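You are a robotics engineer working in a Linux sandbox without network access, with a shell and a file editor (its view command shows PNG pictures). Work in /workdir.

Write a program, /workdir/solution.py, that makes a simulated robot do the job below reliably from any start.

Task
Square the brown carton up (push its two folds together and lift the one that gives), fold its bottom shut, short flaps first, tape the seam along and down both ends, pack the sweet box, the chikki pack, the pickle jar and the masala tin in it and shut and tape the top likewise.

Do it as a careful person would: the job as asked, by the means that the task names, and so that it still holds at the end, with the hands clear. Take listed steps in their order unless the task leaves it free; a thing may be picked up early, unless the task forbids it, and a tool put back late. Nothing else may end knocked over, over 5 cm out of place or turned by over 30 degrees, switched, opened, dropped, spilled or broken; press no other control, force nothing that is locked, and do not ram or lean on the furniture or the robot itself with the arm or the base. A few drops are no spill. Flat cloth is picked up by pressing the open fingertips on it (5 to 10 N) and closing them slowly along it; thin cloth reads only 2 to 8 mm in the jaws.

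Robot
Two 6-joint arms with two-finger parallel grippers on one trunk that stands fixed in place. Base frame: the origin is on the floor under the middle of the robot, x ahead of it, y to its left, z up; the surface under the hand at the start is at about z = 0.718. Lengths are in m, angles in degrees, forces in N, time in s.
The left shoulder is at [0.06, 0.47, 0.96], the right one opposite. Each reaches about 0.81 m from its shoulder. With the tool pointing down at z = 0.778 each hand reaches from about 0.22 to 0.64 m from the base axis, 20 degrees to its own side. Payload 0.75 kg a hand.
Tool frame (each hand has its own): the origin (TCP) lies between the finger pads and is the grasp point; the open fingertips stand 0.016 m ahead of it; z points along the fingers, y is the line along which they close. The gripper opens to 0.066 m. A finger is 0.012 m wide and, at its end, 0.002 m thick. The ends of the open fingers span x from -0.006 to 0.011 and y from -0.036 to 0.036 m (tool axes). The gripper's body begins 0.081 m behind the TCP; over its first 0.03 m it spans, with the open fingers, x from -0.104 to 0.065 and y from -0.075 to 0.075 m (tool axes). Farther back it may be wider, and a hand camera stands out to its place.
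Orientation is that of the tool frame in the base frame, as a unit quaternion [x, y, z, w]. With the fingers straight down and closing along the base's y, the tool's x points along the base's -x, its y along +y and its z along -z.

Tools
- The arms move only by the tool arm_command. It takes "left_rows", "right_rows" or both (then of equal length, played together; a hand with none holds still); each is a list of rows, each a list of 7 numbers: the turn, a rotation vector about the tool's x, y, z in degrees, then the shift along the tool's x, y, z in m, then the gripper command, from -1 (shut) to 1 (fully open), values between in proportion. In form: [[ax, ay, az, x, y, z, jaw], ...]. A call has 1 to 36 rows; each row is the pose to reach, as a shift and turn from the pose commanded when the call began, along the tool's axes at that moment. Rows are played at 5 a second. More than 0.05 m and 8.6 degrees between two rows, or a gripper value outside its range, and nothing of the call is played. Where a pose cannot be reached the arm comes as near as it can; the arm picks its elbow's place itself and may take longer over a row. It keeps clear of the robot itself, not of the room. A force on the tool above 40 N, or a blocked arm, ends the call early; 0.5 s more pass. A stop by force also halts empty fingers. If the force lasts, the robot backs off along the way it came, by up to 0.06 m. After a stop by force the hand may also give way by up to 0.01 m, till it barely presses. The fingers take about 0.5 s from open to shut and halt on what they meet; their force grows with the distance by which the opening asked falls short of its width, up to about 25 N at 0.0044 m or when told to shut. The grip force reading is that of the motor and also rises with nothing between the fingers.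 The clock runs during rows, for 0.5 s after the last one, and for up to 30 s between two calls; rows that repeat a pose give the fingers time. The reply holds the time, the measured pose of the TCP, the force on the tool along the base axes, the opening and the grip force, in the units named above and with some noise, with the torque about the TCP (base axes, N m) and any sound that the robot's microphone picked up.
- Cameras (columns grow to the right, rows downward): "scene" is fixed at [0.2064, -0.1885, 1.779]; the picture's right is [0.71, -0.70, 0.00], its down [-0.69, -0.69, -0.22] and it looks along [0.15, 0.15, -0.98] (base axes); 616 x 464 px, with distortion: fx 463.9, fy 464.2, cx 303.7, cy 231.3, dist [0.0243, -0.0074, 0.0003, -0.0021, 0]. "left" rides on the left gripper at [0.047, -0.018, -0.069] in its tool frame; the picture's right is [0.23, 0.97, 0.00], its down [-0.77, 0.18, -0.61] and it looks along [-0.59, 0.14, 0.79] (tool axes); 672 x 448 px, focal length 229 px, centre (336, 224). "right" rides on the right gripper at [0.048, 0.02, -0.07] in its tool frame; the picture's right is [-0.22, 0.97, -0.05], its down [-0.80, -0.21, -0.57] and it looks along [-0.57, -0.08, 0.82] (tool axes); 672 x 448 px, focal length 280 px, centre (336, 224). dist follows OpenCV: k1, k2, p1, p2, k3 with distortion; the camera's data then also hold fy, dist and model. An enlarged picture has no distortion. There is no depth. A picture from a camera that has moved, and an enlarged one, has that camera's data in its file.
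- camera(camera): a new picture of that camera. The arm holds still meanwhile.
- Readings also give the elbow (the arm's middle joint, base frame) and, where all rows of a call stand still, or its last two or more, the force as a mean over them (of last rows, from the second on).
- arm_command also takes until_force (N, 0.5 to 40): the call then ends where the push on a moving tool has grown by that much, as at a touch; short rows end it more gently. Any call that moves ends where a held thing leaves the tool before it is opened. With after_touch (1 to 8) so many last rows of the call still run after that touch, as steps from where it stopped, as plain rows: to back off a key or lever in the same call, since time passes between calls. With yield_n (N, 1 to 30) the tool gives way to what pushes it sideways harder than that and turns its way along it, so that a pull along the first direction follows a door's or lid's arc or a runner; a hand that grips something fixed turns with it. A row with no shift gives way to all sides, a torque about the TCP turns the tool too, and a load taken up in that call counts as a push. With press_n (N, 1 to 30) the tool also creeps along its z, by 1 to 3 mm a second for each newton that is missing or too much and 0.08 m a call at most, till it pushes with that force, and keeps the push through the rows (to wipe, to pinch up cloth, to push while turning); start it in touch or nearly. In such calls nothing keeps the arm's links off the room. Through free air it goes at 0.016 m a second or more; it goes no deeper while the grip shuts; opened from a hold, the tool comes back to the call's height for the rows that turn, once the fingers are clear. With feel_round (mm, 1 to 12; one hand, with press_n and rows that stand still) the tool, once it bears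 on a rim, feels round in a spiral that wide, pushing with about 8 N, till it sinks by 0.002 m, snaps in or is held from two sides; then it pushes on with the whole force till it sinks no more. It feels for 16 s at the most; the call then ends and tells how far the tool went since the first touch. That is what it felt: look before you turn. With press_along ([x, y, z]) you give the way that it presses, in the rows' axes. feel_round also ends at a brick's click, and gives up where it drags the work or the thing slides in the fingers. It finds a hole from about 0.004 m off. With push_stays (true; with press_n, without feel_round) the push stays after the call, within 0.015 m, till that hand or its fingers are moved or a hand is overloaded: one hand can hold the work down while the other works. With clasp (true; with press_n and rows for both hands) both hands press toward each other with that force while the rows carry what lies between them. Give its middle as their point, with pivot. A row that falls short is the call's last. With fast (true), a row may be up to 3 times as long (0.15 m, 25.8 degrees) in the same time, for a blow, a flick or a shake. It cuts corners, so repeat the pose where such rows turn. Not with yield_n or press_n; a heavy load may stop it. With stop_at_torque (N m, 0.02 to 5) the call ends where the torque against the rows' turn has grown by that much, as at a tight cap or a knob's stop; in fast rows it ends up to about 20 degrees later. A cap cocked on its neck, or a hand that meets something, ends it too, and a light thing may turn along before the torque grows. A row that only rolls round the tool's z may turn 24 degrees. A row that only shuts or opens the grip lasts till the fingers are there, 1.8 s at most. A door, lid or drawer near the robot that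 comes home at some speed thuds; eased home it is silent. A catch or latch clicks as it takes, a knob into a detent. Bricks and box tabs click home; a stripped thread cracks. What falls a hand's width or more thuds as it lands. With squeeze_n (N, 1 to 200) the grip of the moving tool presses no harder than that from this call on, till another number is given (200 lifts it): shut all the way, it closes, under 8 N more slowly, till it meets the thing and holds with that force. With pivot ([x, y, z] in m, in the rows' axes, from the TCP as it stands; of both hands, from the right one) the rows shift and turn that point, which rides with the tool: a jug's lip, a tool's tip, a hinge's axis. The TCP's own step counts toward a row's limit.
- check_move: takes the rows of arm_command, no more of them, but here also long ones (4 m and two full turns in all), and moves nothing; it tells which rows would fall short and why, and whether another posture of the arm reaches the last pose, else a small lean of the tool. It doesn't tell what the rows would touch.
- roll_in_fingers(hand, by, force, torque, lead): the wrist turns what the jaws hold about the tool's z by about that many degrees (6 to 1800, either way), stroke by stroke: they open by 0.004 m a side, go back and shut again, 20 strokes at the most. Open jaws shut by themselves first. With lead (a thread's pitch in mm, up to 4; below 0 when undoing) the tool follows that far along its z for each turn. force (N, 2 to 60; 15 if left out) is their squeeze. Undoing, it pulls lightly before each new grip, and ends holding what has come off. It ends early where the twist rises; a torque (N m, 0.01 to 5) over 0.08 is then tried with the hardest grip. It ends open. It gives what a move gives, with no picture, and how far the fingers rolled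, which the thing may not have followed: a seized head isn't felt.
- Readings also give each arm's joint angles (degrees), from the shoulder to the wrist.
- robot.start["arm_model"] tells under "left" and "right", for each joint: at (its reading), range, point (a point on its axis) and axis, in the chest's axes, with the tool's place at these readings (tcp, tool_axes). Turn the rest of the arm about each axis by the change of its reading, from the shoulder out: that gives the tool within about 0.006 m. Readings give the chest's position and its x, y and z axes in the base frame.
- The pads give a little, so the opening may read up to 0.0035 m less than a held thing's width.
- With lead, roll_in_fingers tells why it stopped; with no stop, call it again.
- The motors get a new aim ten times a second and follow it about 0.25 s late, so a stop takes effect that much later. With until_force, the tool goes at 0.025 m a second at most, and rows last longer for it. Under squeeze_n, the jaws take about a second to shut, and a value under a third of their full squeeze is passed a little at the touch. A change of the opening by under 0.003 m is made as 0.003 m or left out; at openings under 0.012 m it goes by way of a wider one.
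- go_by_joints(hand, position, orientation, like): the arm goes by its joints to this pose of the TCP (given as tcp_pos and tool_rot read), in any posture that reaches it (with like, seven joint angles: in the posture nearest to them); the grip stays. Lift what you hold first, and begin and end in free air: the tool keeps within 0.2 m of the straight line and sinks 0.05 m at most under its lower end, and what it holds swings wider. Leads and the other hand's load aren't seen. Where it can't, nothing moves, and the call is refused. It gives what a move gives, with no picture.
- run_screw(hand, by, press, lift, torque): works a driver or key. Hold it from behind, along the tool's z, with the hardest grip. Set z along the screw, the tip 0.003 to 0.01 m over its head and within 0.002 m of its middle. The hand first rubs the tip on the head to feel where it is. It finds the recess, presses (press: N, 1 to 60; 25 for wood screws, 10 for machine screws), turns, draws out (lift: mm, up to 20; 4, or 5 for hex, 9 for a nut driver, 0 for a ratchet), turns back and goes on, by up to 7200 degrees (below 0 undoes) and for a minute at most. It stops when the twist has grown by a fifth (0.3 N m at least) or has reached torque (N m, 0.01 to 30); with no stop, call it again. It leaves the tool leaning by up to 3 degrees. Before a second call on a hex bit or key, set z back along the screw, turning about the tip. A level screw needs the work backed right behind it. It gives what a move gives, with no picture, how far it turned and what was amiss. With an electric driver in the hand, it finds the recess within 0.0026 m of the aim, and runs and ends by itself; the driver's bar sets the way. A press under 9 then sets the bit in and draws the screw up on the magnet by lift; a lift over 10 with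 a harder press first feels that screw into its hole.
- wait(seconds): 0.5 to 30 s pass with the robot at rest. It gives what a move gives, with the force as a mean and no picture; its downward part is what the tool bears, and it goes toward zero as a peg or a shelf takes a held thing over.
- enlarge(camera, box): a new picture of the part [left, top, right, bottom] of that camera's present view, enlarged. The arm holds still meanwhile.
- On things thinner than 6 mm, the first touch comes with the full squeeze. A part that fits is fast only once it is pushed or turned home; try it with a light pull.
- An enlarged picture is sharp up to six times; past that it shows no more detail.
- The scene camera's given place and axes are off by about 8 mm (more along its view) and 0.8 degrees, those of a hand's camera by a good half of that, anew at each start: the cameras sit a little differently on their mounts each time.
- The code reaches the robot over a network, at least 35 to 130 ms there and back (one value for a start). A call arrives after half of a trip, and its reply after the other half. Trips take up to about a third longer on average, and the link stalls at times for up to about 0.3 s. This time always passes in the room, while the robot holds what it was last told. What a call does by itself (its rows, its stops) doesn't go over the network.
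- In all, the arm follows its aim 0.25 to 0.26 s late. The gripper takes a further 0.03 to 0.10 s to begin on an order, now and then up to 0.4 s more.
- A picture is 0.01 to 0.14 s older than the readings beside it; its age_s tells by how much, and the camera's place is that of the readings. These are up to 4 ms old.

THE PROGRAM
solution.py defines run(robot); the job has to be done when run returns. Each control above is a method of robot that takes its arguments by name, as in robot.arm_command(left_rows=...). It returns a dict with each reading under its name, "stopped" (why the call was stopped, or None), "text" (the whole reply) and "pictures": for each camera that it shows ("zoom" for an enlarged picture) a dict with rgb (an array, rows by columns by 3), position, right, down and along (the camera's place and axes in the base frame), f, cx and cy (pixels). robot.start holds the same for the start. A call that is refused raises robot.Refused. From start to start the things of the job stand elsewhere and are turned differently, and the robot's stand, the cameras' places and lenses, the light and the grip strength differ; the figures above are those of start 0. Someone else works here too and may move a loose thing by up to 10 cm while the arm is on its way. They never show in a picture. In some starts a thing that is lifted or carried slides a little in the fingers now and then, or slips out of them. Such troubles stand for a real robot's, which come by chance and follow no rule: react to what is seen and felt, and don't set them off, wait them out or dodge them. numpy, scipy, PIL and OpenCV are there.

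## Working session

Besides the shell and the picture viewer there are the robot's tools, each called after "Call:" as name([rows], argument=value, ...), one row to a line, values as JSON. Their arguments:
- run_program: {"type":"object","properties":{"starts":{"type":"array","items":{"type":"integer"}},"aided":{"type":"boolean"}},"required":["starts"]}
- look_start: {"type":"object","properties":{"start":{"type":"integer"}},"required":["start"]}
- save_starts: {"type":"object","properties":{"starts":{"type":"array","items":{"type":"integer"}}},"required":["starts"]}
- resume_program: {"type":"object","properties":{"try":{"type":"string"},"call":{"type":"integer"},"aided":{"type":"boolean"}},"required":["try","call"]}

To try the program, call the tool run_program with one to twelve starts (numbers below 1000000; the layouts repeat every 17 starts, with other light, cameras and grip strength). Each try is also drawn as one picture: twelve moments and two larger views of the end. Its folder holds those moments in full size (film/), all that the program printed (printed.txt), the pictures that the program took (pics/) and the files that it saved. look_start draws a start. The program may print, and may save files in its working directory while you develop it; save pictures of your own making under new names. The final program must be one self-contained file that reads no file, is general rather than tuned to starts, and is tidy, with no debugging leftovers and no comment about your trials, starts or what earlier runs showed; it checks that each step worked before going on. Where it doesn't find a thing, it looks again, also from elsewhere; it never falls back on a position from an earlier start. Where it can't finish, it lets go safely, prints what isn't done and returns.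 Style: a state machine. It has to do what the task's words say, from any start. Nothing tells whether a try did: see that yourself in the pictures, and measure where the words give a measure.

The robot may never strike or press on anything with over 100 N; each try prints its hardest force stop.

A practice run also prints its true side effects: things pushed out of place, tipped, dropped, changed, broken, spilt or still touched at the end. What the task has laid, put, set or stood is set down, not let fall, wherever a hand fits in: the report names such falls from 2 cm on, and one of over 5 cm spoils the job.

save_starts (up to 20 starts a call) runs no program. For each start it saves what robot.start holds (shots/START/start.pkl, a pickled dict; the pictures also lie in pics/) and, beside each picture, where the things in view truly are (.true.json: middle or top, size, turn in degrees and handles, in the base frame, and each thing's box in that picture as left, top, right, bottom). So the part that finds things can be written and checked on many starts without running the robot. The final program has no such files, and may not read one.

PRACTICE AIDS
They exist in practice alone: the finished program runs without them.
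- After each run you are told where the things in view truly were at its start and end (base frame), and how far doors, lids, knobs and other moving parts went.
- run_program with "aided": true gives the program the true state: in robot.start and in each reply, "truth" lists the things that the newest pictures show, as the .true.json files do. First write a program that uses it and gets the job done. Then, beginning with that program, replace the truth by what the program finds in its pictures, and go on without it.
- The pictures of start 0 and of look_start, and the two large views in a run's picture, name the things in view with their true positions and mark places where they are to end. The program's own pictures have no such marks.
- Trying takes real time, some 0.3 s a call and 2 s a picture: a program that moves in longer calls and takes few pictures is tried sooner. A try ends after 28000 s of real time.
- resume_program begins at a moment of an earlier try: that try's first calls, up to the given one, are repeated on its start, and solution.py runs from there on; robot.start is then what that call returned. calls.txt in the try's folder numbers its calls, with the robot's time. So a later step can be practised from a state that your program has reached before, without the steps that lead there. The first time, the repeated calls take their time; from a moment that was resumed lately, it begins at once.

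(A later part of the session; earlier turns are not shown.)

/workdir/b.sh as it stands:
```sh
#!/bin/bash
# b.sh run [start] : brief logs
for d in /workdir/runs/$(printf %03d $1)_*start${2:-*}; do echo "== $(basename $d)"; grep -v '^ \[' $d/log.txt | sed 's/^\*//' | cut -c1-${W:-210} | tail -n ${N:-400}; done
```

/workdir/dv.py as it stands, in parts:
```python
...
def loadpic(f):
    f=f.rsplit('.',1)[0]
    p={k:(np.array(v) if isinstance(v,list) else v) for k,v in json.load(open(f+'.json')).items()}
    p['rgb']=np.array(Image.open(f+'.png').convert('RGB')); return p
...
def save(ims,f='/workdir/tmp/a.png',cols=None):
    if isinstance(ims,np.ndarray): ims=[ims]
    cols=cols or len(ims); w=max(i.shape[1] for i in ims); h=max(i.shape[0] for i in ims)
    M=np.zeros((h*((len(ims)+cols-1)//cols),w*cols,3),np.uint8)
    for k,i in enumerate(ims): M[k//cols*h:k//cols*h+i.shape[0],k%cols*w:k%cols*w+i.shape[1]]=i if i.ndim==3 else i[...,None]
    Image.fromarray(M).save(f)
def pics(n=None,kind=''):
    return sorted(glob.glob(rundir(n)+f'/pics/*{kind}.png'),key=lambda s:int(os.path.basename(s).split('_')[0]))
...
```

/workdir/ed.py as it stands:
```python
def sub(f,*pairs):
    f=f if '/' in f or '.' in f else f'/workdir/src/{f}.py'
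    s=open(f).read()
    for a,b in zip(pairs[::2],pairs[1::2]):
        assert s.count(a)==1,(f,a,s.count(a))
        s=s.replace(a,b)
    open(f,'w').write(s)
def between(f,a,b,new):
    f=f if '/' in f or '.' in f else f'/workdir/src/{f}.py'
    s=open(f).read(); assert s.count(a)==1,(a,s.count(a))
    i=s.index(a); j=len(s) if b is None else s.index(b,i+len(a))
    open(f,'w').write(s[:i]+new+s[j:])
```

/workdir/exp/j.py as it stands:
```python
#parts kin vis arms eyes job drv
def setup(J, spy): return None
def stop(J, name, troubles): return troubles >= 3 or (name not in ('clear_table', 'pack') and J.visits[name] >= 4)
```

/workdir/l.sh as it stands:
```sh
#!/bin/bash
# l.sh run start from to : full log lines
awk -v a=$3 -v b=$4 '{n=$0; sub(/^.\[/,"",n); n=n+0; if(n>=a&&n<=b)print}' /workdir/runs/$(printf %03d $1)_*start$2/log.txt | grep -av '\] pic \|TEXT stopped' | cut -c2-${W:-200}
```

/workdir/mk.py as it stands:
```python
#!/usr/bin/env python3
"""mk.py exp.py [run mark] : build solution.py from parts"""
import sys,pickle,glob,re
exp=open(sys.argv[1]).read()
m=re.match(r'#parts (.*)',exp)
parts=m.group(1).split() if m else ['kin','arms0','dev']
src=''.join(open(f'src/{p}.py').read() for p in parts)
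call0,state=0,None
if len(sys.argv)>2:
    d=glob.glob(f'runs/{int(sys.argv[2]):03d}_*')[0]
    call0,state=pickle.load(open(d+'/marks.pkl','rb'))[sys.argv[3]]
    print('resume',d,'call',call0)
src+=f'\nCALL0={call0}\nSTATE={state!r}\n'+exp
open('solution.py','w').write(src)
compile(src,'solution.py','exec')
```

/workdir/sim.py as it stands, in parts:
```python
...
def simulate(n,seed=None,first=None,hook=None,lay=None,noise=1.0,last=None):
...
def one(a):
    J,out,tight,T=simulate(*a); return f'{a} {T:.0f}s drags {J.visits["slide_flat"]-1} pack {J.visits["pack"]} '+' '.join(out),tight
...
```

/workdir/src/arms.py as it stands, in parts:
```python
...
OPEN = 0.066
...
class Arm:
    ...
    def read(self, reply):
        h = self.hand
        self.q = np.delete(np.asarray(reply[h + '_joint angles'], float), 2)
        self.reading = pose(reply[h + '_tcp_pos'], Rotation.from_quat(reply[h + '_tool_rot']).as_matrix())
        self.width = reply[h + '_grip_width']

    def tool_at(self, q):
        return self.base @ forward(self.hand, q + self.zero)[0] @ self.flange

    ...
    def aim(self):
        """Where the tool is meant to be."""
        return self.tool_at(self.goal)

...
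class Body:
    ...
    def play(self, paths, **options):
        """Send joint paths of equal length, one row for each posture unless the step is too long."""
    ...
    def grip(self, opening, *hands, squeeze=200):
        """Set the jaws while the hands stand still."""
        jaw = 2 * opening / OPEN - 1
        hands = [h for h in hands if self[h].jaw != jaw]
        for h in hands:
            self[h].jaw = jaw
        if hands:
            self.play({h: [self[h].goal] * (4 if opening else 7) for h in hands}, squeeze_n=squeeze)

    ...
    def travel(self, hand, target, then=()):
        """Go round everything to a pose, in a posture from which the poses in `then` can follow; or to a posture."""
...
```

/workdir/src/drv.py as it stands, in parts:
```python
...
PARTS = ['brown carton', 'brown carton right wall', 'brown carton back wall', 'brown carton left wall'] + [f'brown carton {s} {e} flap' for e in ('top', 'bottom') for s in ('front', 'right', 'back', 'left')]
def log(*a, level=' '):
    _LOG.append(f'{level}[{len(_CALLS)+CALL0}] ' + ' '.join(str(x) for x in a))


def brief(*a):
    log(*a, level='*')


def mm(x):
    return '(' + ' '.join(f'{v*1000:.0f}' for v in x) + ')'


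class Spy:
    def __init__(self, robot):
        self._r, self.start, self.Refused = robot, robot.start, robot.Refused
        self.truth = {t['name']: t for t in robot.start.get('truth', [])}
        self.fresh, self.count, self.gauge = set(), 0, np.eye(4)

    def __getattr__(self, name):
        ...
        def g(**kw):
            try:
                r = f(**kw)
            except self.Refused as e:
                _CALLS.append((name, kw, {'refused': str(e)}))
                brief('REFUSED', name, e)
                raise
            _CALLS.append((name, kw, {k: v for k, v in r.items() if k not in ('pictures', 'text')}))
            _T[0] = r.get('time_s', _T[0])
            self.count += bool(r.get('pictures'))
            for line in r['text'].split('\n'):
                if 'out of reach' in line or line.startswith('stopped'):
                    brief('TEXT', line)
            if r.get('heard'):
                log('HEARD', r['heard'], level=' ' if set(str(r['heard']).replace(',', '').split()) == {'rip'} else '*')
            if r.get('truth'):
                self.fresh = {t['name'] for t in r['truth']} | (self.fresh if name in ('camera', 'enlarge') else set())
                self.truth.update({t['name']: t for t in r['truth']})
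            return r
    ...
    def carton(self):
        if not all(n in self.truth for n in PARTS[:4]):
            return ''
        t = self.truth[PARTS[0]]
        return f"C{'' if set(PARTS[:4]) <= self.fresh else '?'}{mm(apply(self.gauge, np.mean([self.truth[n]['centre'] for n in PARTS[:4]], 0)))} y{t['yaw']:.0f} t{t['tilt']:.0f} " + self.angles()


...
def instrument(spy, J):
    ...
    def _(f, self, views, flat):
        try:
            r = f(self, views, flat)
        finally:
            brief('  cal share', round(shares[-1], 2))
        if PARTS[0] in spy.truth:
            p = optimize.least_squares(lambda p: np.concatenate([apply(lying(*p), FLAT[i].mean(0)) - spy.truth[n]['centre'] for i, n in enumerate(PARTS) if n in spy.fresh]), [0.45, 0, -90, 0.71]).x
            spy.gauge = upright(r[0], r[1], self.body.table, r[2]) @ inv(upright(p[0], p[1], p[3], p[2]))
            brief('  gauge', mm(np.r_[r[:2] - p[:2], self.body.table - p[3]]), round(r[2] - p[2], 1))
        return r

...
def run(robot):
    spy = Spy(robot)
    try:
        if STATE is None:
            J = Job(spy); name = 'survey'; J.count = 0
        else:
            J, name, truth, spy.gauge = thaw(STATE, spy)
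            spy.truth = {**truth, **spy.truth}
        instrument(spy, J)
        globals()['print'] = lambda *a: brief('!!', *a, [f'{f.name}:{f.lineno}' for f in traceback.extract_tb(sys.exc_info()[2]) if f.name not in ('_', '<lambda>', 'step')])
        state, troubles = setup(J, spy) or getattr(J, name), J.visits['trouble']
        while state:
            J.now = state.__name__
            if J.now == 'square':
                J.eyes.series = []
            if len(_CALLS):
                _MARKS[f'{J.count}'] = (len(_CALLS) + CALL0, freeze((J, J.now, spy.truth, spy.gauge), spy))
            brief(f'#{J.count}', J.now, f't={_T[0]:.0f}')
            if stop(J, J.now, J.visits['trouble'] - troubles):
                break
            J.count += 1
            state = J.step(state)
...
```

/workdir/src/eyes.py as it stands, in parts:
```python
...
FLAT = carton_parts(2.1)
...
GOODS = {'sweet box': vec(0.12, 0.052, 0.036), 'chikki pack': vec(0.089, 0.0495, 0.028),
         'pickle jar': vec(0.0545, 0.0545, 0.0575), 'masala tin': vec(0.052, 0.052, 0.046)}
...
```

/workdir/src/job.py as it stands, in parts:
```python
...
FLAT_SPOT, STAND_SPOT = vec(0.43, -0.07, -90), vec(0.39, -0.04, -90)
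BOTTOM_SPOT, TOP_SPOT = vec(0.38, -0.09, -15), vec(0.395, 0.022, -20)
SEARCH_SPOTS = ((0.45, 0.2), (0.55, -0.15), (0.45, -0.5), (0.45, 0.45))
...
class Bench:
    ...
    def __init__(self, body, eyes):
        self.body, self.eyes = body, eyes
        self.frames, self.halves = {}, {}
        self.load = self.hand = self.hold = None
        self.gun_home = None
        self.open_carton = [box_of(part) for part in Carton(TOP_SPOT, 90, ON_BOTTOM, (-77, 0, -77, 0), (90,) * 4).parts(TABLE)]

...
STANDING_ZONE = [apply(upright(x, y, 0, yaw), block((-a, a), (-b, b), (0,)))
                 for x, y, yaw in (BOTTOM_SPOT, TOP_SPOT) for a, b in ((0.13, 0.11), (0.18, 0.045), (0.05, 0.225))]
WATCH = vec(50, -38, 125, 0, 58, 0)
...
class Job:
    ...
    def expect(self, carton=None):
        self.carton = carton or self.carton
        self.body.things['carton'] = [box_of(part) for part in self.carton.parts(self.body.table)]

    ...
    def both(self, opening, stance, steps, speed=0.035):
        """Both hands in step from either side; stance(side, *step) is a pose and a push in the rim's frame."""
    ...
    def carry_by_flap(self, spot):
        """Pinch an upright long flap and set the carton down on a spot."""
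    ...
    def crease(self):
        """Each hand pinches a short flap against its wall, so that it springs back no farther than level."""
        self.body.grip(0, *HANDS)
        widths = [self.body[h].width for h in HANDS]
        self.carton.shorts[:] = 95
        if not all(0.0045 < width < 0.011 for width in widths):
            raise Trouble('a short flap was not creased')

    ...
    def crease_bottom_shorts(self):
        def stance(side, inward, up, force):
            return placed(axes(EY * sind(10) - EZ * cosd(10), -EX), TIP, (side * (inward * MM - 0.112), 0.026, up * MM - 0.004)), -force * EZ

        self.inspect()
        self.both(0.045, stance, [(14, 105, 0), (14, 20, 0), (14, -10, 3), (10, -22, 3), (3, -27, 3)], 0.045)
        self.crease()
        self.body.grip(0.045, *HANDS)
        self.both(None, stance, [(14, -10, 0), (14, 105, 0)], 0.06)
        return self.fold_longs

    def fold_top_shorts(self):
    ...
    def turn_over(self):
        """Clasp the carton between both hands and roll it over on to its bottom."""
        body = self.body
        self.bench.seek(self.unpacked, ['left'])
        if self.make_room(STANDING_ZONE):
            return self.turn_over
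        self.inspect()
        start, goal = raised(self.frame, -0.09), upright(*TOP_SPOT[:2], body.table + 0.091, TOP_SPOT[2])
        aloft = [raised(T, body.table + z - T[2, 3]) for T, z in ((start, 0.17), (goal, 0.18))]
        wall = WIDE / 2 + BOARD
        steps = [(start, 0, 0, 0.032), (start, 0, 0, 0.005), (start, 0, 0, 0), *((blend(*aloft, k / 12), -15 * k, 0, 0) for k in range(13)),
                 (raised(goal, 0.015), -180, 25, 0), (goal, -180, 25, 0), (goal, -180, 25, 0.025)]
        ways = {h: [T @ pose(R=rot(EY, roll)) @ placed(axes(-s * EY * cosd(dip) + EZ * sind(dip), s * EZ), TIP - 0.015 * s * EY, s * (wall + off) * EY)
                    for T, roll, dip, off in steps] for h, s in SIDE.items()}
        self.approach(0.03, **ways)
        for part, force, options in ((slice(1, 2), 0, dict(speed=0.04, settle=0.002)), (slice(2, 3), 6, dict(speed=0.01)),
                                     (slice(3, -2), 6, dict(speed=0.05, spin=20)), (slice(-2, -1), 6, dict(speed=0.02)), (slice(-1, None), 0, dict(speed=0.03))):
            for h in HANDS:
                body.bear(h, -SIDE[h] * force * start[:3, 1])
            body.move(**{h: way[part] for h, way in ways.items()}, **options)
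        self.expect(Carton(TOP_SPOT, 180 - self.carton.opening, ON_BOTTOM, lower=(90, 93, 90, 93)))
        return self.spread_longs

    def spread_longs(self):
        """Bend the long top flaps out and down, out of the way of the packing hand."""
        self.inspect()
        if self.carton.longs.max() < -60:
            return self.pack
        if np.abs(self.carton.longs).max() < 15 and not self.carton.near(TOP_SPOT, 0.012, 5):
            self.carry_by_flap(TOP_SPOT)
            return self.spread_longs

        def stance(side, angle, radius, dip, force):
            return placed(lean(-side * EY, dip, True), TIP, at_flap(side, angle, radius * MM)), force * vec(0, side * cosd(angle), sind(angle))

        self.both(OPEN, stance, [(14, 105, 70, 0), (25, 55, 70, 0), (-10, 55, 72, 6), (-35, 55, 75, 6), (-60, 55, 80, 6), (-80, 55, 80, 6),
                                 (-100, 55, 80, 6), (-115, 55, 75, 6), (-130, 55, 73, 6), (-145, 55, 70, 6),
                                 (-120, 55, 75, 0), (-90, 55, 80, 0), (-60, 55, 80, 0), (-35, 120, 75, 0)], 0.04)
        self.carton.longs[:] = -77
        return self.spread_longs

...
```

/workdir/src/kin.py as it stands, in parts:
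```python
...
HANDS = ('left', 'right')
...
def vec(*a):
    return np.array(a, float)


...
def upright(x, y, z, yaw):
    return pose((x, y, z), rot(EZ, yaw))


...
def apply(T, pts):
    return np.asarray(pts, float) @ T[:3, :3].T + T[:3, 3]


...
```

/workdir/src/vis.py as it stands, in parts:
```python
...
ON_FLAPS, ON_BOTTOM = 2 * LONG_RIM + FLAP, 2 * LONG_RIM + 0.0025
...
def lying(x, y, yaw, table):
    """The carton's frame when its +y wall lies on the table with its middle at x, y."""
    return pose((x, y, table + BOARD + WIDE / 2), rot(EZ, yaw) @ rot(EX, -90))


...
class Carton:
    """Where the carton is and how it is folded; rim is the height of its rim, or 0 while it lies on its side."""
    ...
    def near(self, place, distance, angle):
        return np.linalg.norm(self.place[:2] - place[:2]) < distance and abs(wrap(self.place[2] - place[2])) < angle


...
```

```bash
cd /workdir
python3 - <<'E'
exec(open('ed.py').read())
sub('mk.py',"""    d=glob.glob(f'runs/{int(sys.argv[2]):03d}_*')[0]""","""    n,_,st=sys.argv[2].partition(':'); d=glob.glob(f'runs/{int(n):03d}_*'+(f'start{st}' if st else ''))[0]""")
sub('drv',"""        self.fresh, self.count, self.gauge = set(), 0, np.eye(4)""","""        self.fresh, self.count, self.gauge, self.recent = set(), 0, np.eye(4), set()""",
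"""                self.truth.update({t['name']: t for t in r['truth']})""","""                self.truth.update({t['name']: t for t in r['truth']}); self.recent |= self.fresh""",
"""        if PARTS[0] in spy.truth:
            p = optimize.least_squares(lambda p: np.concatenate([apply(lying(*p), FLAT[i].mean(0)) - spy.truth[n]['centre'] for i, n in enumerate(PARTS) if n in spy.fresh])""",
"""        if len(spy.recent & set(PARTS)) > 2:
            p = optimize.least_squares(lambda p: np.concatenate([apply(lying(*p), FLAT[i].mean(0)) - spy.truth[n]['centre'] for i, n in enumerate(PARTS) if n in spy.recent])""",
"""            J.now = state.__name__
""","""            J.now = state.__name__; spy.recent = set()
""",
"""                    brief('TEXT', line)""","""                    log('TEXT', line, level=' ' if line.startswith('stopped') else '*')""",
"""brief('!!', *a, [""","""brief('!!', *(str(x).split(' (the readings')[0] for x in a), [""")
sub('arms',"        jaw = 2 * opening / OPEN - 1\n","        jaw = min(2 * opening / OPEN - 1, 1.0)\n")
E
cat > exp/f1.py <<'E'
#parts kin vis arms eyes job drv
def setup(J, spy):
    body, arm = J.body, J.body['right']
    def probe():
        body.travel('right', vec(10, 15, 75, 27, 55, -43))
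        for q3 in (65, 58, 52, 46, 40, 32):
            far = vec(10, (92 - q3) * 0.55 + 8, q3, 27, 55, -43); near = far + (0, -4, 8, 0, -4, 0)
            for rate in (2, 4, 8, 16, 40):
                out = []
                for goal, r in ((far, rate), (near, rate)):
                    for k in range(3):
                        n = max(1, round(abs(goal[2] - arm.goal[2]) / r * 5)) if np.abs(goal - arm.goal).max() < 9 else 25
                        try:
                            body.play({'right': list(np.linspace(arm.goal, goal, n + 1)[1:])})
                            out.append(f"ok{np.linalg.norm(body.reply['right_wrist_force']):.0f}")
                            break
                        except Trouble as e:
                            out.append('STOP ' + str(e)[31:38] + mm((arm.tool - arm.tool_at(goal))[:3, 3])); r = 2
                brief(q3, rate, *out)
                if len(out) > 2: break
    return probe
def stop(J, name, troubles): return troubles >= 1
E
./mk.py exp/f1.py 67:6 34; ls -d runs/067*
```

```text
resume runs/067_start6 call 607
runs/067_start1
runs/067_start10
runs/067_start14
runs/067_start6
```

```bash
cd /workdir && sed -i 's/vec(10, /vec(-25, /g; s/brief(q3, rate, \*out)/brief(q3, rate, *out, round(body.room("right", far), 2))/' exp/f1.py && ./mk.py exp/f1.py 67:6 34
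```

```text
resume runs/067_start6 call 607
```

Call:
resume_program(try="067_start6", call=607, aided=true)

```text
start 6: the program ran to its end; ended at 1205 s after 54 calls; force stops 6, the hardest at 40 N; side effects: carton back top is still touched; carton front top is still touched; tape gun is still touched; picture: runs/068_start6/film.png
truly, at the start (base frame, m): brown carton middle [0.367, -0.234, 0.715], turned -87.0 degrees; sweet box middle [0.343, 0.214, 0.732], turned 165.0 degrees; brown carton inside top [0.317, -0.236, 0.792], turned -87.0 degrees; chikki pack middle [0.452, -0.001, 0.729], turned -155.0 degrees; pickle jar middle [0.335, 0.06, 0.744], turned 174.0 degrees; masala tin middle [0.316, -0.046, 0.738], turned 146.0 degrees; brown carton back wall middle [0.375, -0.383, 0.724], turned to 178.0 degrees (shut 90.0, open 0.0); brown carton back bottom flap middle [0.281, -0.389, 0.724], turned to 0.0 degrees (shut 90.0, open 0.0); brown carton left wall middle [0.365, -0.199, 0.722], turned to 2.0 degrees (shut 90.0, open 0.0); brown carton front bottom flap middle [0.273, -0.239, 0.715], turned to 0.0 degrees (shut 90.0, open 0.0); brown carton left bottom flap middle [0.275, -0.204, 0.722], turned to 0.0 degrees (shut 90.0, open 0.0); brown carton left top flap middle [0.454, -0.194, 0.722], turned to 0.0 degrees (shut 90.0, open 0.0); brown carton back top flap middle [0.469, -0.378, 0.724], turned to 0.0 degrees (shut 90.0, open 0.0); brown carton front top flap middle [0.46, -0.228, 0.715], turned to 0.0 degrees (shut 90.0, open 0.0); leaflet middle [0.686, -0.353, 0.846], turned -100.0 degrees; red tape gun middle [0.32, -0.668, 0.742], turned 67.0 degrees
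truly, at the end (base frame, m): brown carton middle [0.381, -0.05, 0.771], turned 160.0 degrees; sweet box middle [0.393, 0.031, 0.738], turned -112.0 degrees; brown carton inside top [0.408, 0.022, 0.721], turned 160.0 degrees; chikki pack middle [0.461, 0.007, 0.736], turned -111.0 degrees; pickle jar middle [0.417, 0.054, 0.785], turned 122.0 degrees; masala tin middle [0.396, -0.007, 0.779], turned 103.0 degrees; brown carton back top flap middle [0.415, 0.061, 0.827], turned to 88.9 degrees (shut 90.0, open 0.0); brown carton right top flap middle [0.336, 0.051, 0.82], turned to 94.2 degrees (shut 90.0, open 0.0); brown carton front top flap middle [0.394, -0.014, 0.827], turned to 89.6 degrees (shut 90.0, open 0.0); red tape gun middle [0.714, -0.706, 1.087], turned -46.0 degrees; brown carton back wall middle [0.428, 0.097, 0.771], turned to 92.6 degrees (shut 90.0, open 0.0); brown carton left top flap middle [0.473, -0.004, 0.82], turned to 94.5 degrees (shut 90.0, open 0.0); brown carton right wall middle [0.3, 0.063, 0.771], turned to 87.4 degrees (shut 90.0, open 0.0); brown carton left wall middle [0.51, -0.015, 0.771], turned to 87.4 degrees (shut 90.0, open 0.0); brown carton left bottom flap middle [0.473, -0.004, 0.719], turned to 89.7 degrees (shut 90.0, open 0.0)
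truly, parts that move: brown carton back wall turns from 90 (shut) to 0 (open) degrees: 178 at the start, 45 to 178 on the way, 92.6 at the end; brown carton back bottom flap turns from 90 (shut) to 0 (open) degrees: 0 at the start, -7.8 to 90.5 on the way, 90 at the end; brown carton left wall turns from 90 (shut) to 0 (open) degrees: 2 at the start, 2 to 135 on the way, 87.4 at the end; brown carton front bottom flap turns from 90 (shut) to 0 (open) degrees: 0 at the start, -7.4 to 90.5 on the way, 90 at the end; brown carton left bottom flap turns from 90 (shut) to 0 (open) degrees: 0 at the start, 0 to 172 on the way, 89.7 at the end; brown carton left top flap turns from 90 (shut) to 0 (open) degrees: 0 at the start, -2.8 to 172 on the way, 94.5 at the end; brown carton back top flap turns from 90 (shut) to 0 (open) degrees: 0 at the start, -150.4 to 90.4 on the way, 88.9 at the end; brown carton front top flap turns from 90 (shut) to 0 (open) degrees: 0 at the start, -149.5 to 90.5 on the way, 89.6 at the end
```

```bash
cd /workdir && ./b.sh 68
```

```text
== 068_start6
[607] #34 probe t=0
[610] 65 2 ok24 ok23 0.04
[612] 65 4 ok18 ok23 0.04
[614] 65 8 ok22 ok24 0.04
[616] 65 16 ok22 ok23 0.04
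[618] 65 40 ok24 ok22 0.04
[620] 58 2 ok15 ok25 0.04
[622] 58 4 ok25 ok25 0.04
[624] 58 8 ok26 ok24 0.04
[626] 58 16 ok25 ok26 0.04
[628] 58 40 ok24 ok25 0.04
[630] 52 2 ok27 ok27 0.05
[632] 52 4 ok27 ok28 0.05
[634] 52 8 ok28 ok27 0.05
[636] 52 16 ok28 ok26 0.05
[638] 52 40 ok26 ok36 0.05
[640] 46 2 ok14 ok29 0.05
[642] 46 4 ok22 ok28 0.05
[644] 46 8 ok30 ok31 0.05
[647] 46 16 ok29 STOP row 2 ((6 -0 -25) ok19 0.05
[649] 40 2 ok32 ok32 0.06
[651] 40 4 ok24 ok33 0.06
[653] 40 8 ok32 ok33 0.06
[657] 40 16 ok27 STOP row 2 ((5 -2 -6) STOP row 5 ((4 -2 -4) ok33 0.06
[661] 32 2 ok32 STOP row 5 ((7 1 14) STOP row 5 ((7 1 10) STOP row 4 ((8 -0 6) 0.06
[661] undone 2
```

```bash
cd /workdir && export OMP_NUM_THREADS=1 OPENBLAS_NUM_THREADS=1
python3 - <<'E'
exec(open('ed.py').read())
sub('job',"BOTTOM_SPOT, TOP_SPOT = vec(0.38, -0.09, -15), vec(0.395, 0.022, -20)","BOTTOM_SPOT, PACK_SPOT, TOP_SPOT = vec(0.38, -0.09, -15), vec(0.395, 0.022, -20), vec(0.395, -0.08, -20)",
"Carton(TOP_SPOT, 90, ON_BOTTOM","Carton(PACK_SPOT, 90, ON_BOTTOM",
"in (BOTTOM_SPOT, TOP_SPOT) for","in (BOTTOM_SPOT, PACK_SPOT, TOP_SPOT) for",
"upright(*TOP_SPOT[:2], body.table + 0.091, TOP_SPOT[2])","upright(*PACK_SPOT[:2], body.table + 0.091, PACK_SPOT[2])",
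"Carton(TOP_SPOT, 180","Carton(PACK_SPOT, 180",
"""near(TOP_SPOT, 0.012, 5):
            self.carry_by_flap(TOP_SPOT)""","""near(PACK_SPOT, 0.012, 5):
            self.carry_by_flap(PACK_SPOT)""",
"""        self.crease()
        self.body.grip(OPEN, *HANDS)
""","""        self.crease()
        self.carton.place[:] = TOP_SPOT
        self.both(None, stance, [(36, -27, 0)])
        self.body.grip(OPEN, *HANDS)
""")
E
cat > tmp/sp.py <<'E'
import sys; sys.argv=['x']
exec(open('/workdir/sim.py').read().split("def one(")[0])
def first(J):
    for g in GOODS: del J.body.things[g]
    J.done+=[f'pack the {g}' for g in GOODS]
    J.expect(Carton(PACK_SPOT, 90, ON_BOTTOM, (-77,0,-77,0), (90, 93, 90, 93))); J.bench.make_gun_handy=lambda z:False
    return J.fold_top_shorts
for spot in [(0.395,0.022,-20),(0.395,-0.05,-20),(0.395,-0.08,-20),(0.395,-0.11,-20),(0.395,-0.08,-10),(0.395,-0.08,-30),(0.385,-0.08,-30),(0.385,-0.08,-20),(0.405,-0.1,-20)]:
    TOP_SPOT[:]=spot
    J,out,t,T=simulate(6,None,first,last='finish')
    print(spot,out)
    for k in [('fold_top_shorts','left'),('fold_longs2','left'),('fold_longs2','right'),('tape2','left'),('tape2','right')]:
        if k in t: print('   ',k,np.array(t[k]).round(1))
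E
python3 tmp/sp.py
```

```text
(0.395, 0.022, -20) []
    ('fold_top_shorts', 'left') [ 28.5  86.8  40.8  49.8 350.9  69. ]
    ('fold_longs2', 'left') [ 24.2  86.9  63.2 101.3 273.2  25.7]
    ('fold_longs2', 'right') [ 16.6  67.7  17.3  63.4 217.7  33.1]
    ('tape2', 'left') [ 28.2  94.   59.7 144.1 292.4 -11.4]
    ('tape2', 'right') [ 20.2  45.5  41.7  -2.   71.4 -10.4]
(0.395, -0.05, -20) []
    ('fold_top_shorts', 'left') [ 28.5  83.5  40.8  49.8 320.6  69. ]
    ('fold_longs2', 'left') [ 17.2  73.2  59.1 104.5 234.4  25.7]
    ('fold_longs2', 'right') [ 31.3  83.3  23.3  63.4 198.2  33.1]
    ('tape2', 'left') [ 21.2  80.3  56.7 144.1 255.9 -11.4]
    ('tape2', 'right') [ 20.2  64.6  35.1  -2.   83.1 -10.4]
(0.395, -0.08, -20) []
    ('fold_top_shorts', 'left') [ 28.2  75.   40.8  49.8 311.   69. ]
    ('fold_longs2', 'left') [ 14.2  65.8  57.6 104.9 220.1  25.7]
    ('fold_longs2', 'right') [ 29.3  88.3  26.4  63.4 193.6  33.1]
    ('tape2', 'left') [ 18.2  73.2  55.9 144.1 242.3 -11.4]
    ('tape2', 'right') [ 20.2  70.   33.1  -2.   77.7 -10.4]
(0.395, -0.11, -20) []
    ('fold_top_shorts', 'left') [ 23.2  65.1  40.8  49.8 304.   69. ]
    ('fold_longs2', 'left') [ 10.2  56.9  56.2 105.4 206.1  25.7]
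    ('fold_longs2', 'right') [ 28.3  92.5  29.7  63.4 189.   33.1]
    ('tape2', 'left') [ 14.2  64.8  55.3 144.1 231.6 -11.4]
    ('tape2', 'right') [ 20.2  74.5  31.6  -2.   73.1 -10.4]
(0.395, -0.08, -10) []
    ('fold_top_shorts', 'left') [ 27.2  74.   40.8  49.8 313.2  69. ]
    ('fold_longs2', 'left') [ 20.2  78.2  47.8 100.  230.   25.7]
    ('fold_longs2', 'right') [ 39.2  80.1  36.9  97.4 190.7  33.1]
    ('tape2', 'left') [ 22.2  82.1  44.7 127.1 251.6 -11.4]
    ('tape2', 'right') [ 20.2  56.   29.6  -6.4  76.7 -10.4]
(0.395, -0.08, -30) []
    ('fold_top_shorts', 'left') [ 28.2  74.2  40.8  49.8 306.9  69. ]
    ('fold_longs2', 'left') [  5.2  48.3  68.3 113.4 205.5  25.7]
    ('fold_longs2', 'right') [ 19.4  95.5  14.9  13.3 198.8  33.1]
    ('tape2', 'left') [ 12.2  61.2  67.9 151.5 233.  -11.4]
    ('tape2', 'right') [ 20.2  75.2  33.6   6.8  83.  -10.4]
(0.385, -0.08, -30) []
    ('fold_top_shorts', 'left') [ 28.5  76.1  40.8  49.8 314.9  69. ]
    ('fold_longs2', 'left') [  8.2  52.6  67.3 105.4 212.2  25.7]
    ('fold_longs2', 'right') [ 17.4  97.8  14.1   3.6 207.9  33.1]
    ('tape2', 'left') [ 14.2  64.4  66.6 141.5 240.3 -11.4]
    ('tape2', 'right') [ 20.2  74.5  33.    0.3  91.  -10.4]
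(0.385, -0.08, -20) []
    ('fold_top_shorts', 'left') [ 28.5  76.8  40.8  49.8 319.9  69. ]
    ('fold_longs2', 'left') [ 15.2  68.8  56.8  97.3 227.   25.7]
    ('fold_longs2', 'right') [ 28.3  90.7  25.6  54.7 201.1  33.1]
    ('tape2', 'left') [ 19.2  75.7  54.8 134.1 249.7 -11.4]
    ('tape2', 'right') [ 20.2  73.2  33.1  -7.   85.7 -10.4]
(0.405, -0.1, -20) []
    ('fold_top_shorts', 'left') [ 24.2  66.6  40.8  49.8 297.1  69. ]
    ('fold_longs2', 'left') [  9.2  56.5  57.5 113.7 203.8  25.7]
    ('fold_longs2', 'right') [ 30.3  88.7  29.2  72.4 183.1  33.1]
    ('tape2', 'left') [ 14.2  64.9  56.6 154.  227.4 -11.4]
    ('tape2', 'right') [ 20.2  69.9  32.    4.1  66.7 -10.4]
```

```bash
cd /workdir && export OMP_NUM_THREADS=1 OPENBLAS_NUM_THREADS=1 && sed -i 's/vec(0.395, -0.08, -20)/vec(0.402, -0.075, -20)/' src/job.py && cat > tmp/sp.py <<'E'
import sys; sys.argv=['x']
exec(open('/workdir/sim.py').read().split("def one(")[0])
for spot in [(0.395,0.022,-20),(0.39,0.04,-20),(0.38,0.04,-20),(0.38,0.03,-20),(0.375,0.025,-15)]:
    PACK_SPOT[:]=spot; M={}
    def hook(J,cur,h,balls,trav):
        if cur=='pack' and h=='left' and J.bench.load and np.linalg.norm(J.body[h].aim[:2,3]-J.carton.place[:2])<0.09:
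            M[J.bench.load]=round(min(M.get(J.bench.load,999),J.body[h].goal[2]))
    J,out,t,T=simulate(6,None,None,hook,last='finish')
    print(spot,out,M)
    print('   ',' '.join(f'{k[0]}{k[1][0].upper()}:{v[1]:.0f}/s{v[0]:.0f}/p{v[3]:.0f}' for k,v in t.items() if (v[1]<62 or v[3]<15) and (spot[0]==0.395 or k[0] in('turn_over','spread_longs','pack','fold_top_shorts'))))
E
python3 tmp/sp.py
```

```text
(0.395, 0.022, -20) ['sL0', 'cL14', 'pL0', 'mL15'] {'sweet box': 49, 'chikki pack': 50, 'pickle jar': 61, 'masala tin': 53}
    clear_tableL:48/s10/p44 slide_flatL:47/s6/p141 stand_upR:48/s28/p2 fold_bottom_shortsR:54/s21/p153 crease_bottom_shortsL:44/s33/p192 fold_longsL:47/s26/p147 fold_longsR:56/s27/p130 tapeR:59/s20/p31 turn_overR:123/s24/p14 packL:38/s5/p44 fold_top_shortsR:49/s18/p219 tape2R:67/s20/p2
(0.39, 0.04, -20) ['sL0', 'cL14', 'pL0', 'mL15'] {'sweet box': 58, 'chikki pack': 59, 'pickle jar': 68, 'masala tin': 61}
    turn_overR:121/s21/p14 packL:38/s5/p102 fold_top_shortsR:45/s16/p208
(0.38, 0.04, -20) ['sL0', 'cL14', 'pL0', 'mL15'] {'sweet box': 60, 'chikki pack': 61, 'pickle jar': 71, 'masala tin': 64}
    turn_overR:122/s20/p14 packL:47/s8/p101 fold_top_shortsR:50/s17/p215
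(0.38, 0.03, -20) ['sL0', 'cL14', 'pL0', 'mL15'] {'sweet box': 56, 'chikki pack': 58, 'pickle jar': 68, 'masala tin': 60}
    turn_overR:124/s21/p14 packL:38/s5/p86 fold_top_shortsR:53/s19/p217
(0.375, 0.025, -15) ['sL0', 'cL14', 'pL0', 'mL15'] {'sweet box': 55, 'chikki pack': 57, 'pickle jar': 69, 'masala tin': 60}
    turn_overR:123/s24/p14 packL:47/s8/p86 fold_top_shortsR:47/s18/p217
```

```bash
cd /workdir && sed -i 's/vec(0.395, 0.022, -20)/vec(0.385, 0.03, -20)/' src/job.py && W=150 ./b.sh 67 1 | grep -v spot | tail -22; for s in 1; do grep -a '\] square' runs/067_start$s/log.txt | head -8 | cut -c1-150; done; for s in 0 2 7 12; do echo; grep -a '\] square' runs/066_start$s/log.txt | head -6 | cut -c1-150; done
```

```text
[100]   reach pickle jar left (339 237) tilt 0
[110]   held p29 pickle jar s0.89 (-1 0 0) [ 0.4 -0.9  0. ] err (114 39 -1) (113 39 -1)
[117] #6 clear_table t=213
[117]   reach masala tin left (511 76) tilt 15
[136] #7 clear_table t=246
[136]   reach tape gun right (553 -433) tilt 0
[153] #8 clear_table t=272
[153] #9 slide_flat t=272
[159]   see4 p38 (387 -134) [-73   2] s0.99 err(0 -1 -1) max47 | 
[172]   see4 p42 (431 -32) [-91   1] s0.99 err(9 1 -1) max34 | 
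[172] #10 clear_table t=305
[172] #11 slide_flat t=305
[175]   see4 p45 (431 -32) [-91   1] s1.00 err(9 1 -1) max34 | 
[175] #12 calibrate t=305
[208]   cal share 0.98
[208]   gauge (1 3 2) -1.3
[208] #13 square t=382
[213]   see4 p61 (431 -32) [-91   2] s1.00 err(2 -2 -1) max6 | 
[221] TEXT stopped in row 4 (right hand): the force on the tool passed its limit at 40 N (the readings are from after the stop); the commanded pose is
[221] !! square: a move was stopped: stopped in row 4 (right hand): the force on the tool passed its limit at 40 N (the readings are from after the st
[225] #14 square t=413
[225] undone 8
 [220] square L(433 100 0)e(-1 1 -0)w66F(-13 10 5) R(424 -313 4)e(0 -0 1)w66F(-10 -2 10) C?(430 -130 721) y-92 t0  
 [221] square L(435 95 -0)e(0 0 1)w66F(8 -8 2) R(429 -310 4)e(-0 0 0)w66F(-2 -0 1) C?(430 -130 721) y-92 t0  

 [147] square L(422 58 2)e(0 1 1)w66F(-10 11 5) R(439 -356 3)e(0 -1 1)w66F(-11 0 9)  
 [148] square L(425 52 0)e(3 7 -0)w66F(-14 16 6) R(439 -339 4)e(1 -2 1)w66F(5 -1 2)  
 [149] square L(425 49 0)e(2 4 -0)w66F(-8 16 9) R(438 -337 4)e(0 3 2)w66F(-5 0 9)  
 [150] square L(420 42 0)e(-2 -3 -0)w66F(1 7 4) R(438 -337 4)e(0 2 3)w66F(-3 -6 8)  
 [151] square L(420 42 0)e(-2 -3 -0)w66F(-12 19 5) R(438 -337 9)e(-0 2 -0)w66F(10 -6 -12)  
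 [152] square L(420 42 0)e(-2 -3 -0)w66F(-12 20 6) R(438 -337 19)e(0 1 0)w66F(11 -8 -10)  

 [179] square L(431 102 1)e(-1 1 0)w66F(-9 8 5) R(434 -313 3)e(-1 -2 1)w66F(-10 -1 7) C(434 -106 718) y-90 t0  
 [180] square L(435 97 0)e(3 8 -0)w66F(-14 17 11) R(439 -307 3)e(4 -13 0)w65F(-12 -18 18) C(434 -106 718) y-90 t0  
 [181] square L(434 93 0)e(1 3 -0)w66F(-5 10 8) R(438 -297 3)e(3 -0 2)w66F(-6 -4 8) C(434 -106 718) y-90 t0  
 [182] square L(427 84 1)e(-5 -5 0)w66F(-13 18 5) R(437 -295 3)e(2 1 2)w66F(-6 -6 5) C(433 -106 718) y-90 t0  
 [183] square L(427 84 1)e(-5 -4 0)w66F(-13 16 6) R(433 -295 9)e(-1 1 -0)w66F(10 -6 -11) C(434 -105 719) y-90 t1  
 [184] square L(428 85 1)e(-4 -4 0)w66F(-13 18 6) R(434 -294 19)e(-1 1 -0)w66F(10 -6 -10) C(434 -105 723) y-90 t2  

 [162] square L(425 60 3)e(2 -1 3)w66F(-3 2 4) R(419 -353 3)e(-1 -2 0)w66F(-12 1 11) C(422 -146 720) y-90 t0  
 [163] square L(426 56 -0)e(3 7 -1)w66F(-12 17 8) R(425 -346 3)e(4 -13 0)w65F(-12 -15 18) C(422 -146 720) y-90 t0  
 [164] square L(424 50 0)e(2 1 -1)w66F(0 2 3) R(424 -341 3)e(3 -4 2)w66F(-7 -8 14) C(422 -146 720) y-90 t0  
 [165] square L(420 45 0)e(-3 -4 -0)w66F(-3 10 4) R(424 -337 4)e(3 -0 2)w66F(-1 -8 6) C(422 -147 720) y-91 t0  
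 [166] square L(420 45 0)e(-3 -4 -0)w66F(-6 11 4) R(421 -336 9)e(-0 0 -0)w66F(11 -8 -13) C(422 -147 722) y-90 t1  
 [167] square L(421 46 0)e(-2 -3 -0)w66F(-4 11 3) R(420 -335 18)e(-0 0 -1)w66F(12 -8 -10) C(422 -146 727) y-90 t2  

 [186] square L(422 94 0)e(1 1 -0)w66F(-4 5 5) R(439 -320 5)e(-1 0 2)w66F(-11 -2 7) C(439 -119 735) y-88 t0  
 [187] square L(425 88 -1)e(3 7 -1)w66F(-12 17 10) R(443 -315 3)e(5 -13 1)w65F(-10 -13 12) C(439 -119 735) y-88 t0  
 [188] square L(422 82 -0)e(1 2 -1)w66F(-9 13 4) R(441 -302 3)e(2 3 2)w66F(-8 -0 7) C(439 -118 735) y-88 t0  
 [189] square L(420 78 -0)e(-2 -2 -1)w66F(-8 16 5) R(441 -302 3)e(3 3 2)w66F(-1 -8 4) C(439 -118 735) y-88 t0  
 [190] square L(420 78 -0)e(-2 -2 -1)w66F(-11 17 5) R(439 -302 8)e(0 3 -1)w66F(12 -6 -12) C(439 -118 736) y-88 t1  
 [191] square L(420 78 -0)e(-2 -3 -1)w66F(-10 18 5) R(439 -302 18)e(0 1 -1)w66F(14 -6 -10) C(439 -118 739) y-88 t2  
```

```bash
cd /workdir && for d in runs/066_* runs/067_start{1,14,6}; do echo $d; grep -a '\] slide_flat' $d/log.txt | head -2 | cut -c1-130; done
```

```text
runs/066_start0
 [99] slide_flat L(377 -53 11)e(-1 0 2)w66F(-12 20 7) R(477 -297 11)e(1 -1 3)w66F(-4 -1 8)  
 [100] slide_flat L(429 -7 9)e(-3 -2 -0)w66F(-14 13 12) R(440 -271 12)e(6 -4 4)w66F(10 0 1)  
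runs/066_start12
 [119] slide_flat L(314 -51 9)e(-0 -0 1)w66F(-11 21 9) R(522 -204 12)e(-2 4 4)w66F(-5 -3 7) C(424 -138 735) y-38 t0  
 [120] slide_flat L(427 22 8)e(-4 -3 0)w66F(-17 18 13) R(439 -238 12)e(4 -0 4)w66F(13 5 -2) C(450 -112 735) y-86 t0  
runs/066_start2
 [119] slide_flat L(369 -15 9)e(-1 -1 1)w66F(-12 20 7) R(487 -266 11)e(0 -0 3)w66F(-12 -5 8) C(471 -145 719) y-85 t0  
 [120] slide_flat L(344 34 9)e(1 -2 1)w66F(11 -17 -2) R(439 -228 12)e(5 -2 4)w65F(13 4 2) C(446 -116 719) y-89 t0  
runs/066_start7
 [114] slide_flat L(301 -20 10)e(-1 0 2)w66F(0 -1 8) R(263 -293 12)e(0 -0 4)w66F(-4 -4 21) C(314 -185 721) y-117 t1  
 [115] slide_flat L(339 -6 10)e(-5 -2 2)w66F(-8 8 14) R(427 -266 12)e(-5 -1 4)w66F(-21 -9 22) C(423 -146 720) y-90 t0  
runs/067_start1
 [165] slide_flat L(370 -72 13)e(0 -1 4)w66F(-13 23 8) R(448 -319 10)e(-1 2 2)w66F(-6 -3 13) C?(429 -195 723) y-73 t1  
 [166] slide_flat L(431 31 14)e(-1 -4 4)w66F(12 -16 1) R(437 -231 10)e(3 -4 2)w65F(-10 -16 24) C?(430 -119 723) y-89 t1  
runs/067_start14
 [126] slide_flat L(358 -127 15)e(2 0 4)w66F(-10 19 11) R(299 -382 11)e(1 1 3)w66F(-1 -3 24)  
 [127] slide_flat L(360 -124 21)e(-0 0 1)w66F(-10 19 3) R(305 -376 11)e(-1 -0 0)w66F(3 3 2)  
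runs/067_start6
 [120] slide_flat R(367 -309 11)e(-1 -2 3)w66F(-11 -6 19)  
 [121] slide_flat R(416 -197 12)e(2 -5 4)w66F(-12 -13 21)  
```

```bash
cd /workdir && W=200 ./l.sh 67 6 345 386 | sed 's/BBF=90 FBF=90 LBF=95 LW=8. RBF=95//; s/ y-15 t90//; s/roll R//' | cut -c1-120
```

```text
[345] (481 -99 383)e(-0 1 -0)w22F(-16 -10 -12) C(380 -94 845)  load(501 -122 356) y-18 t89
[346] HEARD rip
[346] (483 -98 375)e(1 2 -1)w22F(9 4 15) C(380 -92 845)  load(502 -121 350) y-21 t89
[347] (465 -97 375)e(4 -2 -1)w22F(14 9 11) C(380 -92 845)  load(485 -121 350) y-23 t88
[348] (465 -97 375)e(3 -2 -1)w22F(13 8 12) C(380 -92 845)  load(485 -121 350) y-22 t88
[349] HEARD rip
[349] (462 -95 382)e(-0 1 -1)w22F(-4 -3 -12) C(380 -92 845)  load(481 -118 356) y-22 t88
[350]   held p98 tape gun s0.78 (0 -0 0) [ 0.3 -0.6 -0.1] err (-1 -2 -0) (-1 -2 0)
[351] (463 -93 381)e(1 2 -2)w22F(16 11 2) C(380 -92 845)  load(482 -117 355) y-20 t89
[352] (462 -95 379)e(1 -0 -3)w22F(18 13 3) C(380 -92 845)  load(482 -119 353) y-19 t89
[353] (463 -96 382)e(1 -1 -1)w22F(6 4 -9) C(380 -92 845)  load(482 -119 356) y-17 t90
[354] (461 -95 383)e(-1 -0 0)w22F(7 4 -8) C(380 -92 845)  load(481 -118 357) y-16 t90
[355] (460 -95 376)e(-2 -0 -1)w22F(11 6 8) C(380 -92 845)  load(480 -119 350) y-18 t89
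[356] HEARD rip
[356] (444 -91 376)e(2 -2 -1)w22F(14 8 9) C(380 -92 845)  load(464 -114 350) y-18 t89
[357] HEARD rip
[357] (419 -85 376)e(2 -2 -1)w22F(13 8 9) C(380 -92 845)  load(438 -109 350) y-19 t89
[358] tape L(365 -40 205)e(0 0 -1)w66F(11 -12 -5) C(380 -92 845)  load(438 -109 350) y-19 t89
[359] tape L(364 -41 192)e(-1 -1 -1)w66F(-3 5 16) C(380 -92 845)  load(438 -109 350) y-19 t89
[360] (393 -75 381)e(-0 1 -1)w22F(14 11 2) C(380 -92 845)  load(412 -99 356) y-17 t89
[361]   held p99 tape gun s0.86 (0 0 -1) [ 0.6 -1.3 -0.1] err (-0 -1 1) (-0 -1 0)
[362] (392 -75 381)e(-1 2 -2)w22F(14 13 2) C(380 -92 845)  load(412 -98 356) y-12 t91
[363] (393 -77 383)e(-0 0 0)w22F(13 12 1) C(380 -92 845)  load(413 -100 358) y-11 t91
[364] HEARD rip
[364] (392 -79 376)e(-1 -1 -1)w22F(6 7 7) C(380 -92 845)  load(412 -102 351) y-13 t91
[365] HEARD rip
[365] (370 -73 375)e(1 -2 -2)w22F(10 10 8) C(380 -92 845)  load(391 -96 351) y-13 t90
[366] HEARD rip
[366] (346 -67 374)e(2 -2 -2)w22F(9 9 8) C(380 -92 845)  load(368 -91 351) y-14 t90
[367] HEARD rip
[367] (322 -60 374)e(2 -1 -2)w22F(9 9 8) C(380 -92 845)  load(344 -84 351) y-15 t90
[368] HEARD rip
[368] (298 -52 373)e(2 -0 -2)w22F(8 10 5) C(380 -92 845)  load(321 -77 351) y-14 t90
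[369] HEARD rip
[369] (274 -46 372)e(2 -1 -2)w22F(7 11 6) C(380 -92 845)  load(297 -72 351) y-15 t90
[370] HEARD rip, rip
[370] (249 -40 372)e(2 -1 -2)w22F(6 11 6) C(380 -92 845)  load(273 -65 351) y-15 t90
[371] (243 -38 380)e(-0 -0 -4)w22F(2 4 -11) C(380 -92 845)  load(267 -65 359) y-15 t90
[372] (138 -11 339)e(2 -2 -1)w22F(4 -12 -6) C(380 -92 845)  load(168 -39 336) y-15 t90
[373] (117 -6 281)e(0 -2 -0)w22F(2 -1 0) C(380 -92 845)  load(152 -35 282) y-13 t91
[374] (120 -6 280)e(-1 -1 -0)w22F(-5 9 -5) C(380 -92 845)  load(155 -36 280) y-14 t91
[375]   held p100 tape gun s0.89 (-4 -0 -5) [ 1.1 -0.1  1.3] err (-5 2 2) (1 1 -0)
[376] (116 -5 282)e(0 -2 -0)w22F(5 -11 -2) C(380 -92 845)  load(150 -35 283) y-13 t92
[377] (115 -4 283)e(-0 0 -0)w22F(4 -12 -2) C(380 -92 845)  load(149 -34 284) y-13 t92
[378] HEARD rip
[378] (121 -5 283)e(-1 1 -1)w22F(-11 14 -8) C(381 -92 845)  load(155 -34 284) y-14 t92
[379] HEARD rip
[379] (133 -7 276)e(0 1 -1)w22F(-10 16 -7) C(381 -92 845)  load(167 -37 273) y-15 t92
[380] HEARD rip
[380] (144 -10 269)e(3 1 -2)w22F(-9 16 -8) C(381 -92 845)  load(176 -40 262) y-16 t92
[381] (145 -10 269)e(3 0 -2)w22F(-7 14 -9) C(381 -92 845)  load(177 -40 262) y-16 t92
[382] (157 -14 280)e(3 -0 -3)w22F(-8 13 -10) C(381 -92 845)  load(188 -44 269) y-16 t92
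[383] (169 -18 288)e(4 -1 -4)w22F(-6 8 -11) C(381 -92 845)  load(200 -48 274) y-16 t91
[384] HEARD snap
[384] (181 -22 296)e(3 -1 -4)w22F(-7 5 -11) C(381 -91 845)  load(210 -51 279) y-16 t91
[385] (174 -20 303)e(-0 -1 -4)w22F(-2 4 -12) C(381 -91 845)  load(201 -49 282) y-16 t91
[386] (174 -20 354)e(0 -1 -5)w22F(-0 3 -12) C(381 -91 845)  load(199 -48 330) y-16 t91
```

```bash
cd /workdir && export OMP_NUM_THREADS=1 OPENBLAS_NUM_THREADS=1 && cat > tmp/t.py <<'E'
exec(open('/workdir/dv.py').read())
P=pics((67,6)); d={int(os.path.basename(p).split('_')[0]):p for p in P}
print([os.path.basename(d[i]) for i in range(100,108)])
ims=[loadpic(d[i])['rgb'] for i in (102,103,104,100)]
print([i.shape for i in ims])
save([cv2.resize(i,(672,448),interpolation=cv2.INTER_AREA) for i in ims],cols=2)
E
python3 tmp/t.py
```

```text
Traceback (most recent call last):
  File "/workdir/tmp/t.py", line 3, in <module>
    print([os.path.basename(d[i]) for i in range(100,108)])
                            ~^^^
KeyError: 100
```

View /workdir/tmp/a.png

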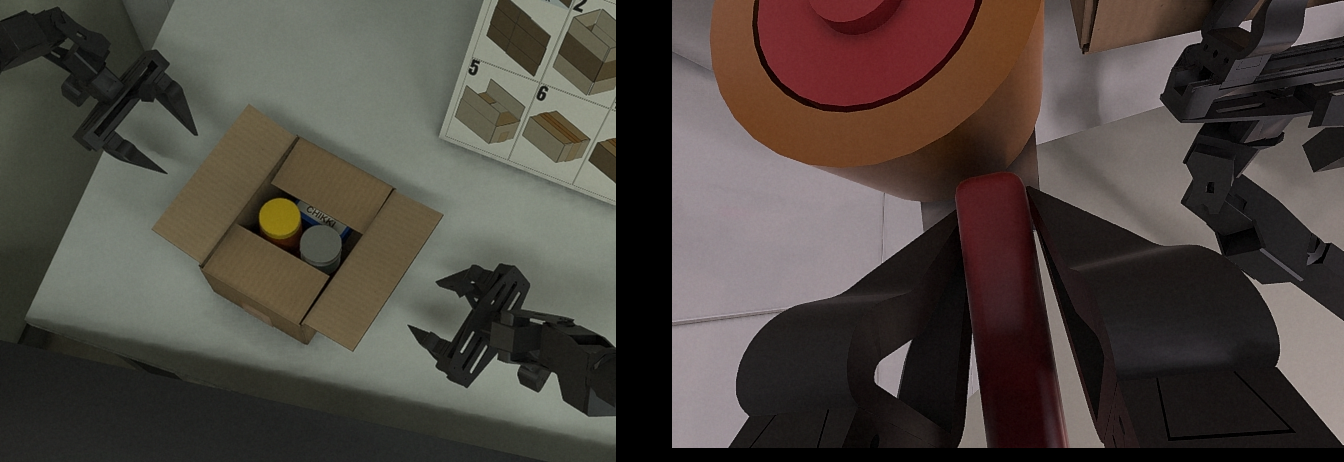

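```bash
cd /workdir && ls runs/067_start6/pics | grep png | tr '\n' ' ' | cut -c1-900; ls runs/067_start6 runs/067_start6/film; ls -t tmp/*.py | head -12
```

```text
000_left.png 000_right.png 000_scene.png 006_scene.png 009_left.png 011_left.png 016_left.png 021_left.png 024_left.png 026_left.png 029_left.png 034_left.png 040_right.png 043_right.png 045_right.png 048_right.png 051_right.png 054_right.png 056_right.png 059_right.png 061_zoom.png 065_left.png 074_left.png 081_zoom.png 083_left.png 093_left.png 102_zoom.png 104_left.png 112_left.png 119_zoom.png 122_left.png 137_zoom.png 141_zoom.png 142_left.png 143_right.png 146_zoom.png 152_zoom.png 153_left.png 154_right.png 155_zoom.png 156_left.png 157_right.png 160_zoom.png 167_zoom.png 168_left.png 169_right.png 170_zoom.png 172_left.png 173_right.png 175_left.png 177_left.png 182_left.png 186_left.png 188_left.png 193_left.png 198_right.png 201_right.png 203_right.png 205_right.png 209_right.png 211_right.png 213_zoom.png 217_zoom.png 218_left.png 219_right.png 223_zoom.png 243_zoom.png 244_le
runs/067_start6:
calls.pkl
calls.txt
film
film.png
log.txt
marks.pkl
pics
printed.txt
seen.pkl
solution.py

runs/067_start6/film:
00_0s.png
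01_34s.png
02_90s.png
03_141s.png
04_198s.png
05_284s.png
06_446s.png
07_586s.png
08_730s.png
09_856s.png
10_1057s.png
11_1126s.png
tmp/t.py
tmp/sp.py
tmp/fr3.py
tmp/fr2.py
tmp/fr.py
tmp/drawlay.py
tmp/zone.py
tmp/det.py
tmp/t2.py
tmp/c.py
tmp/layouts.py
tmp/cal2.py
```

```bash
cd /workdir && export OMP_NUM_THREADS=1 OPENBLAS_NUM_THREADS=1 && cat > pv.py <<'E'
"""pv.py RUN:START call call ... [c=cols] [w=width]: montage of the pictures taken at or before these calls"""
exec(open('/workdir/dv.py').read())
opt=dict(a.split('=') for a in sys.argv[1:] if '=' in a); ims=[]; w=int(opt.get('w',560))
for a in [a for a in sys.argv[1:] if '=' not in a]:
    if ':' in a: P=pics(tuple(map(int,a.split(':')))); continue
    p=[p for p in P if int(os.path.basename(p).split('_')[0])<=int(a)][-1]; im=loadpic(p)['rgb']
    im=np.clip(im*(230/np.percentile(im,99.5)),0,255).astype(np.uint8)
    im=cv2.resize(im,(w,w*im.shape[0]//im.shape[1]),interpolation=cv2.INTER_AREA); cv2.putText(im,os.path.basename(p),(4,14),0,0.5,(255,255,0)); ims.append(im)
save(ims,cols=int(opt.get('c',min(len(ims),3))))
E
python3 pv.py 67:6 399 400 401
```

```text
(no output)
```

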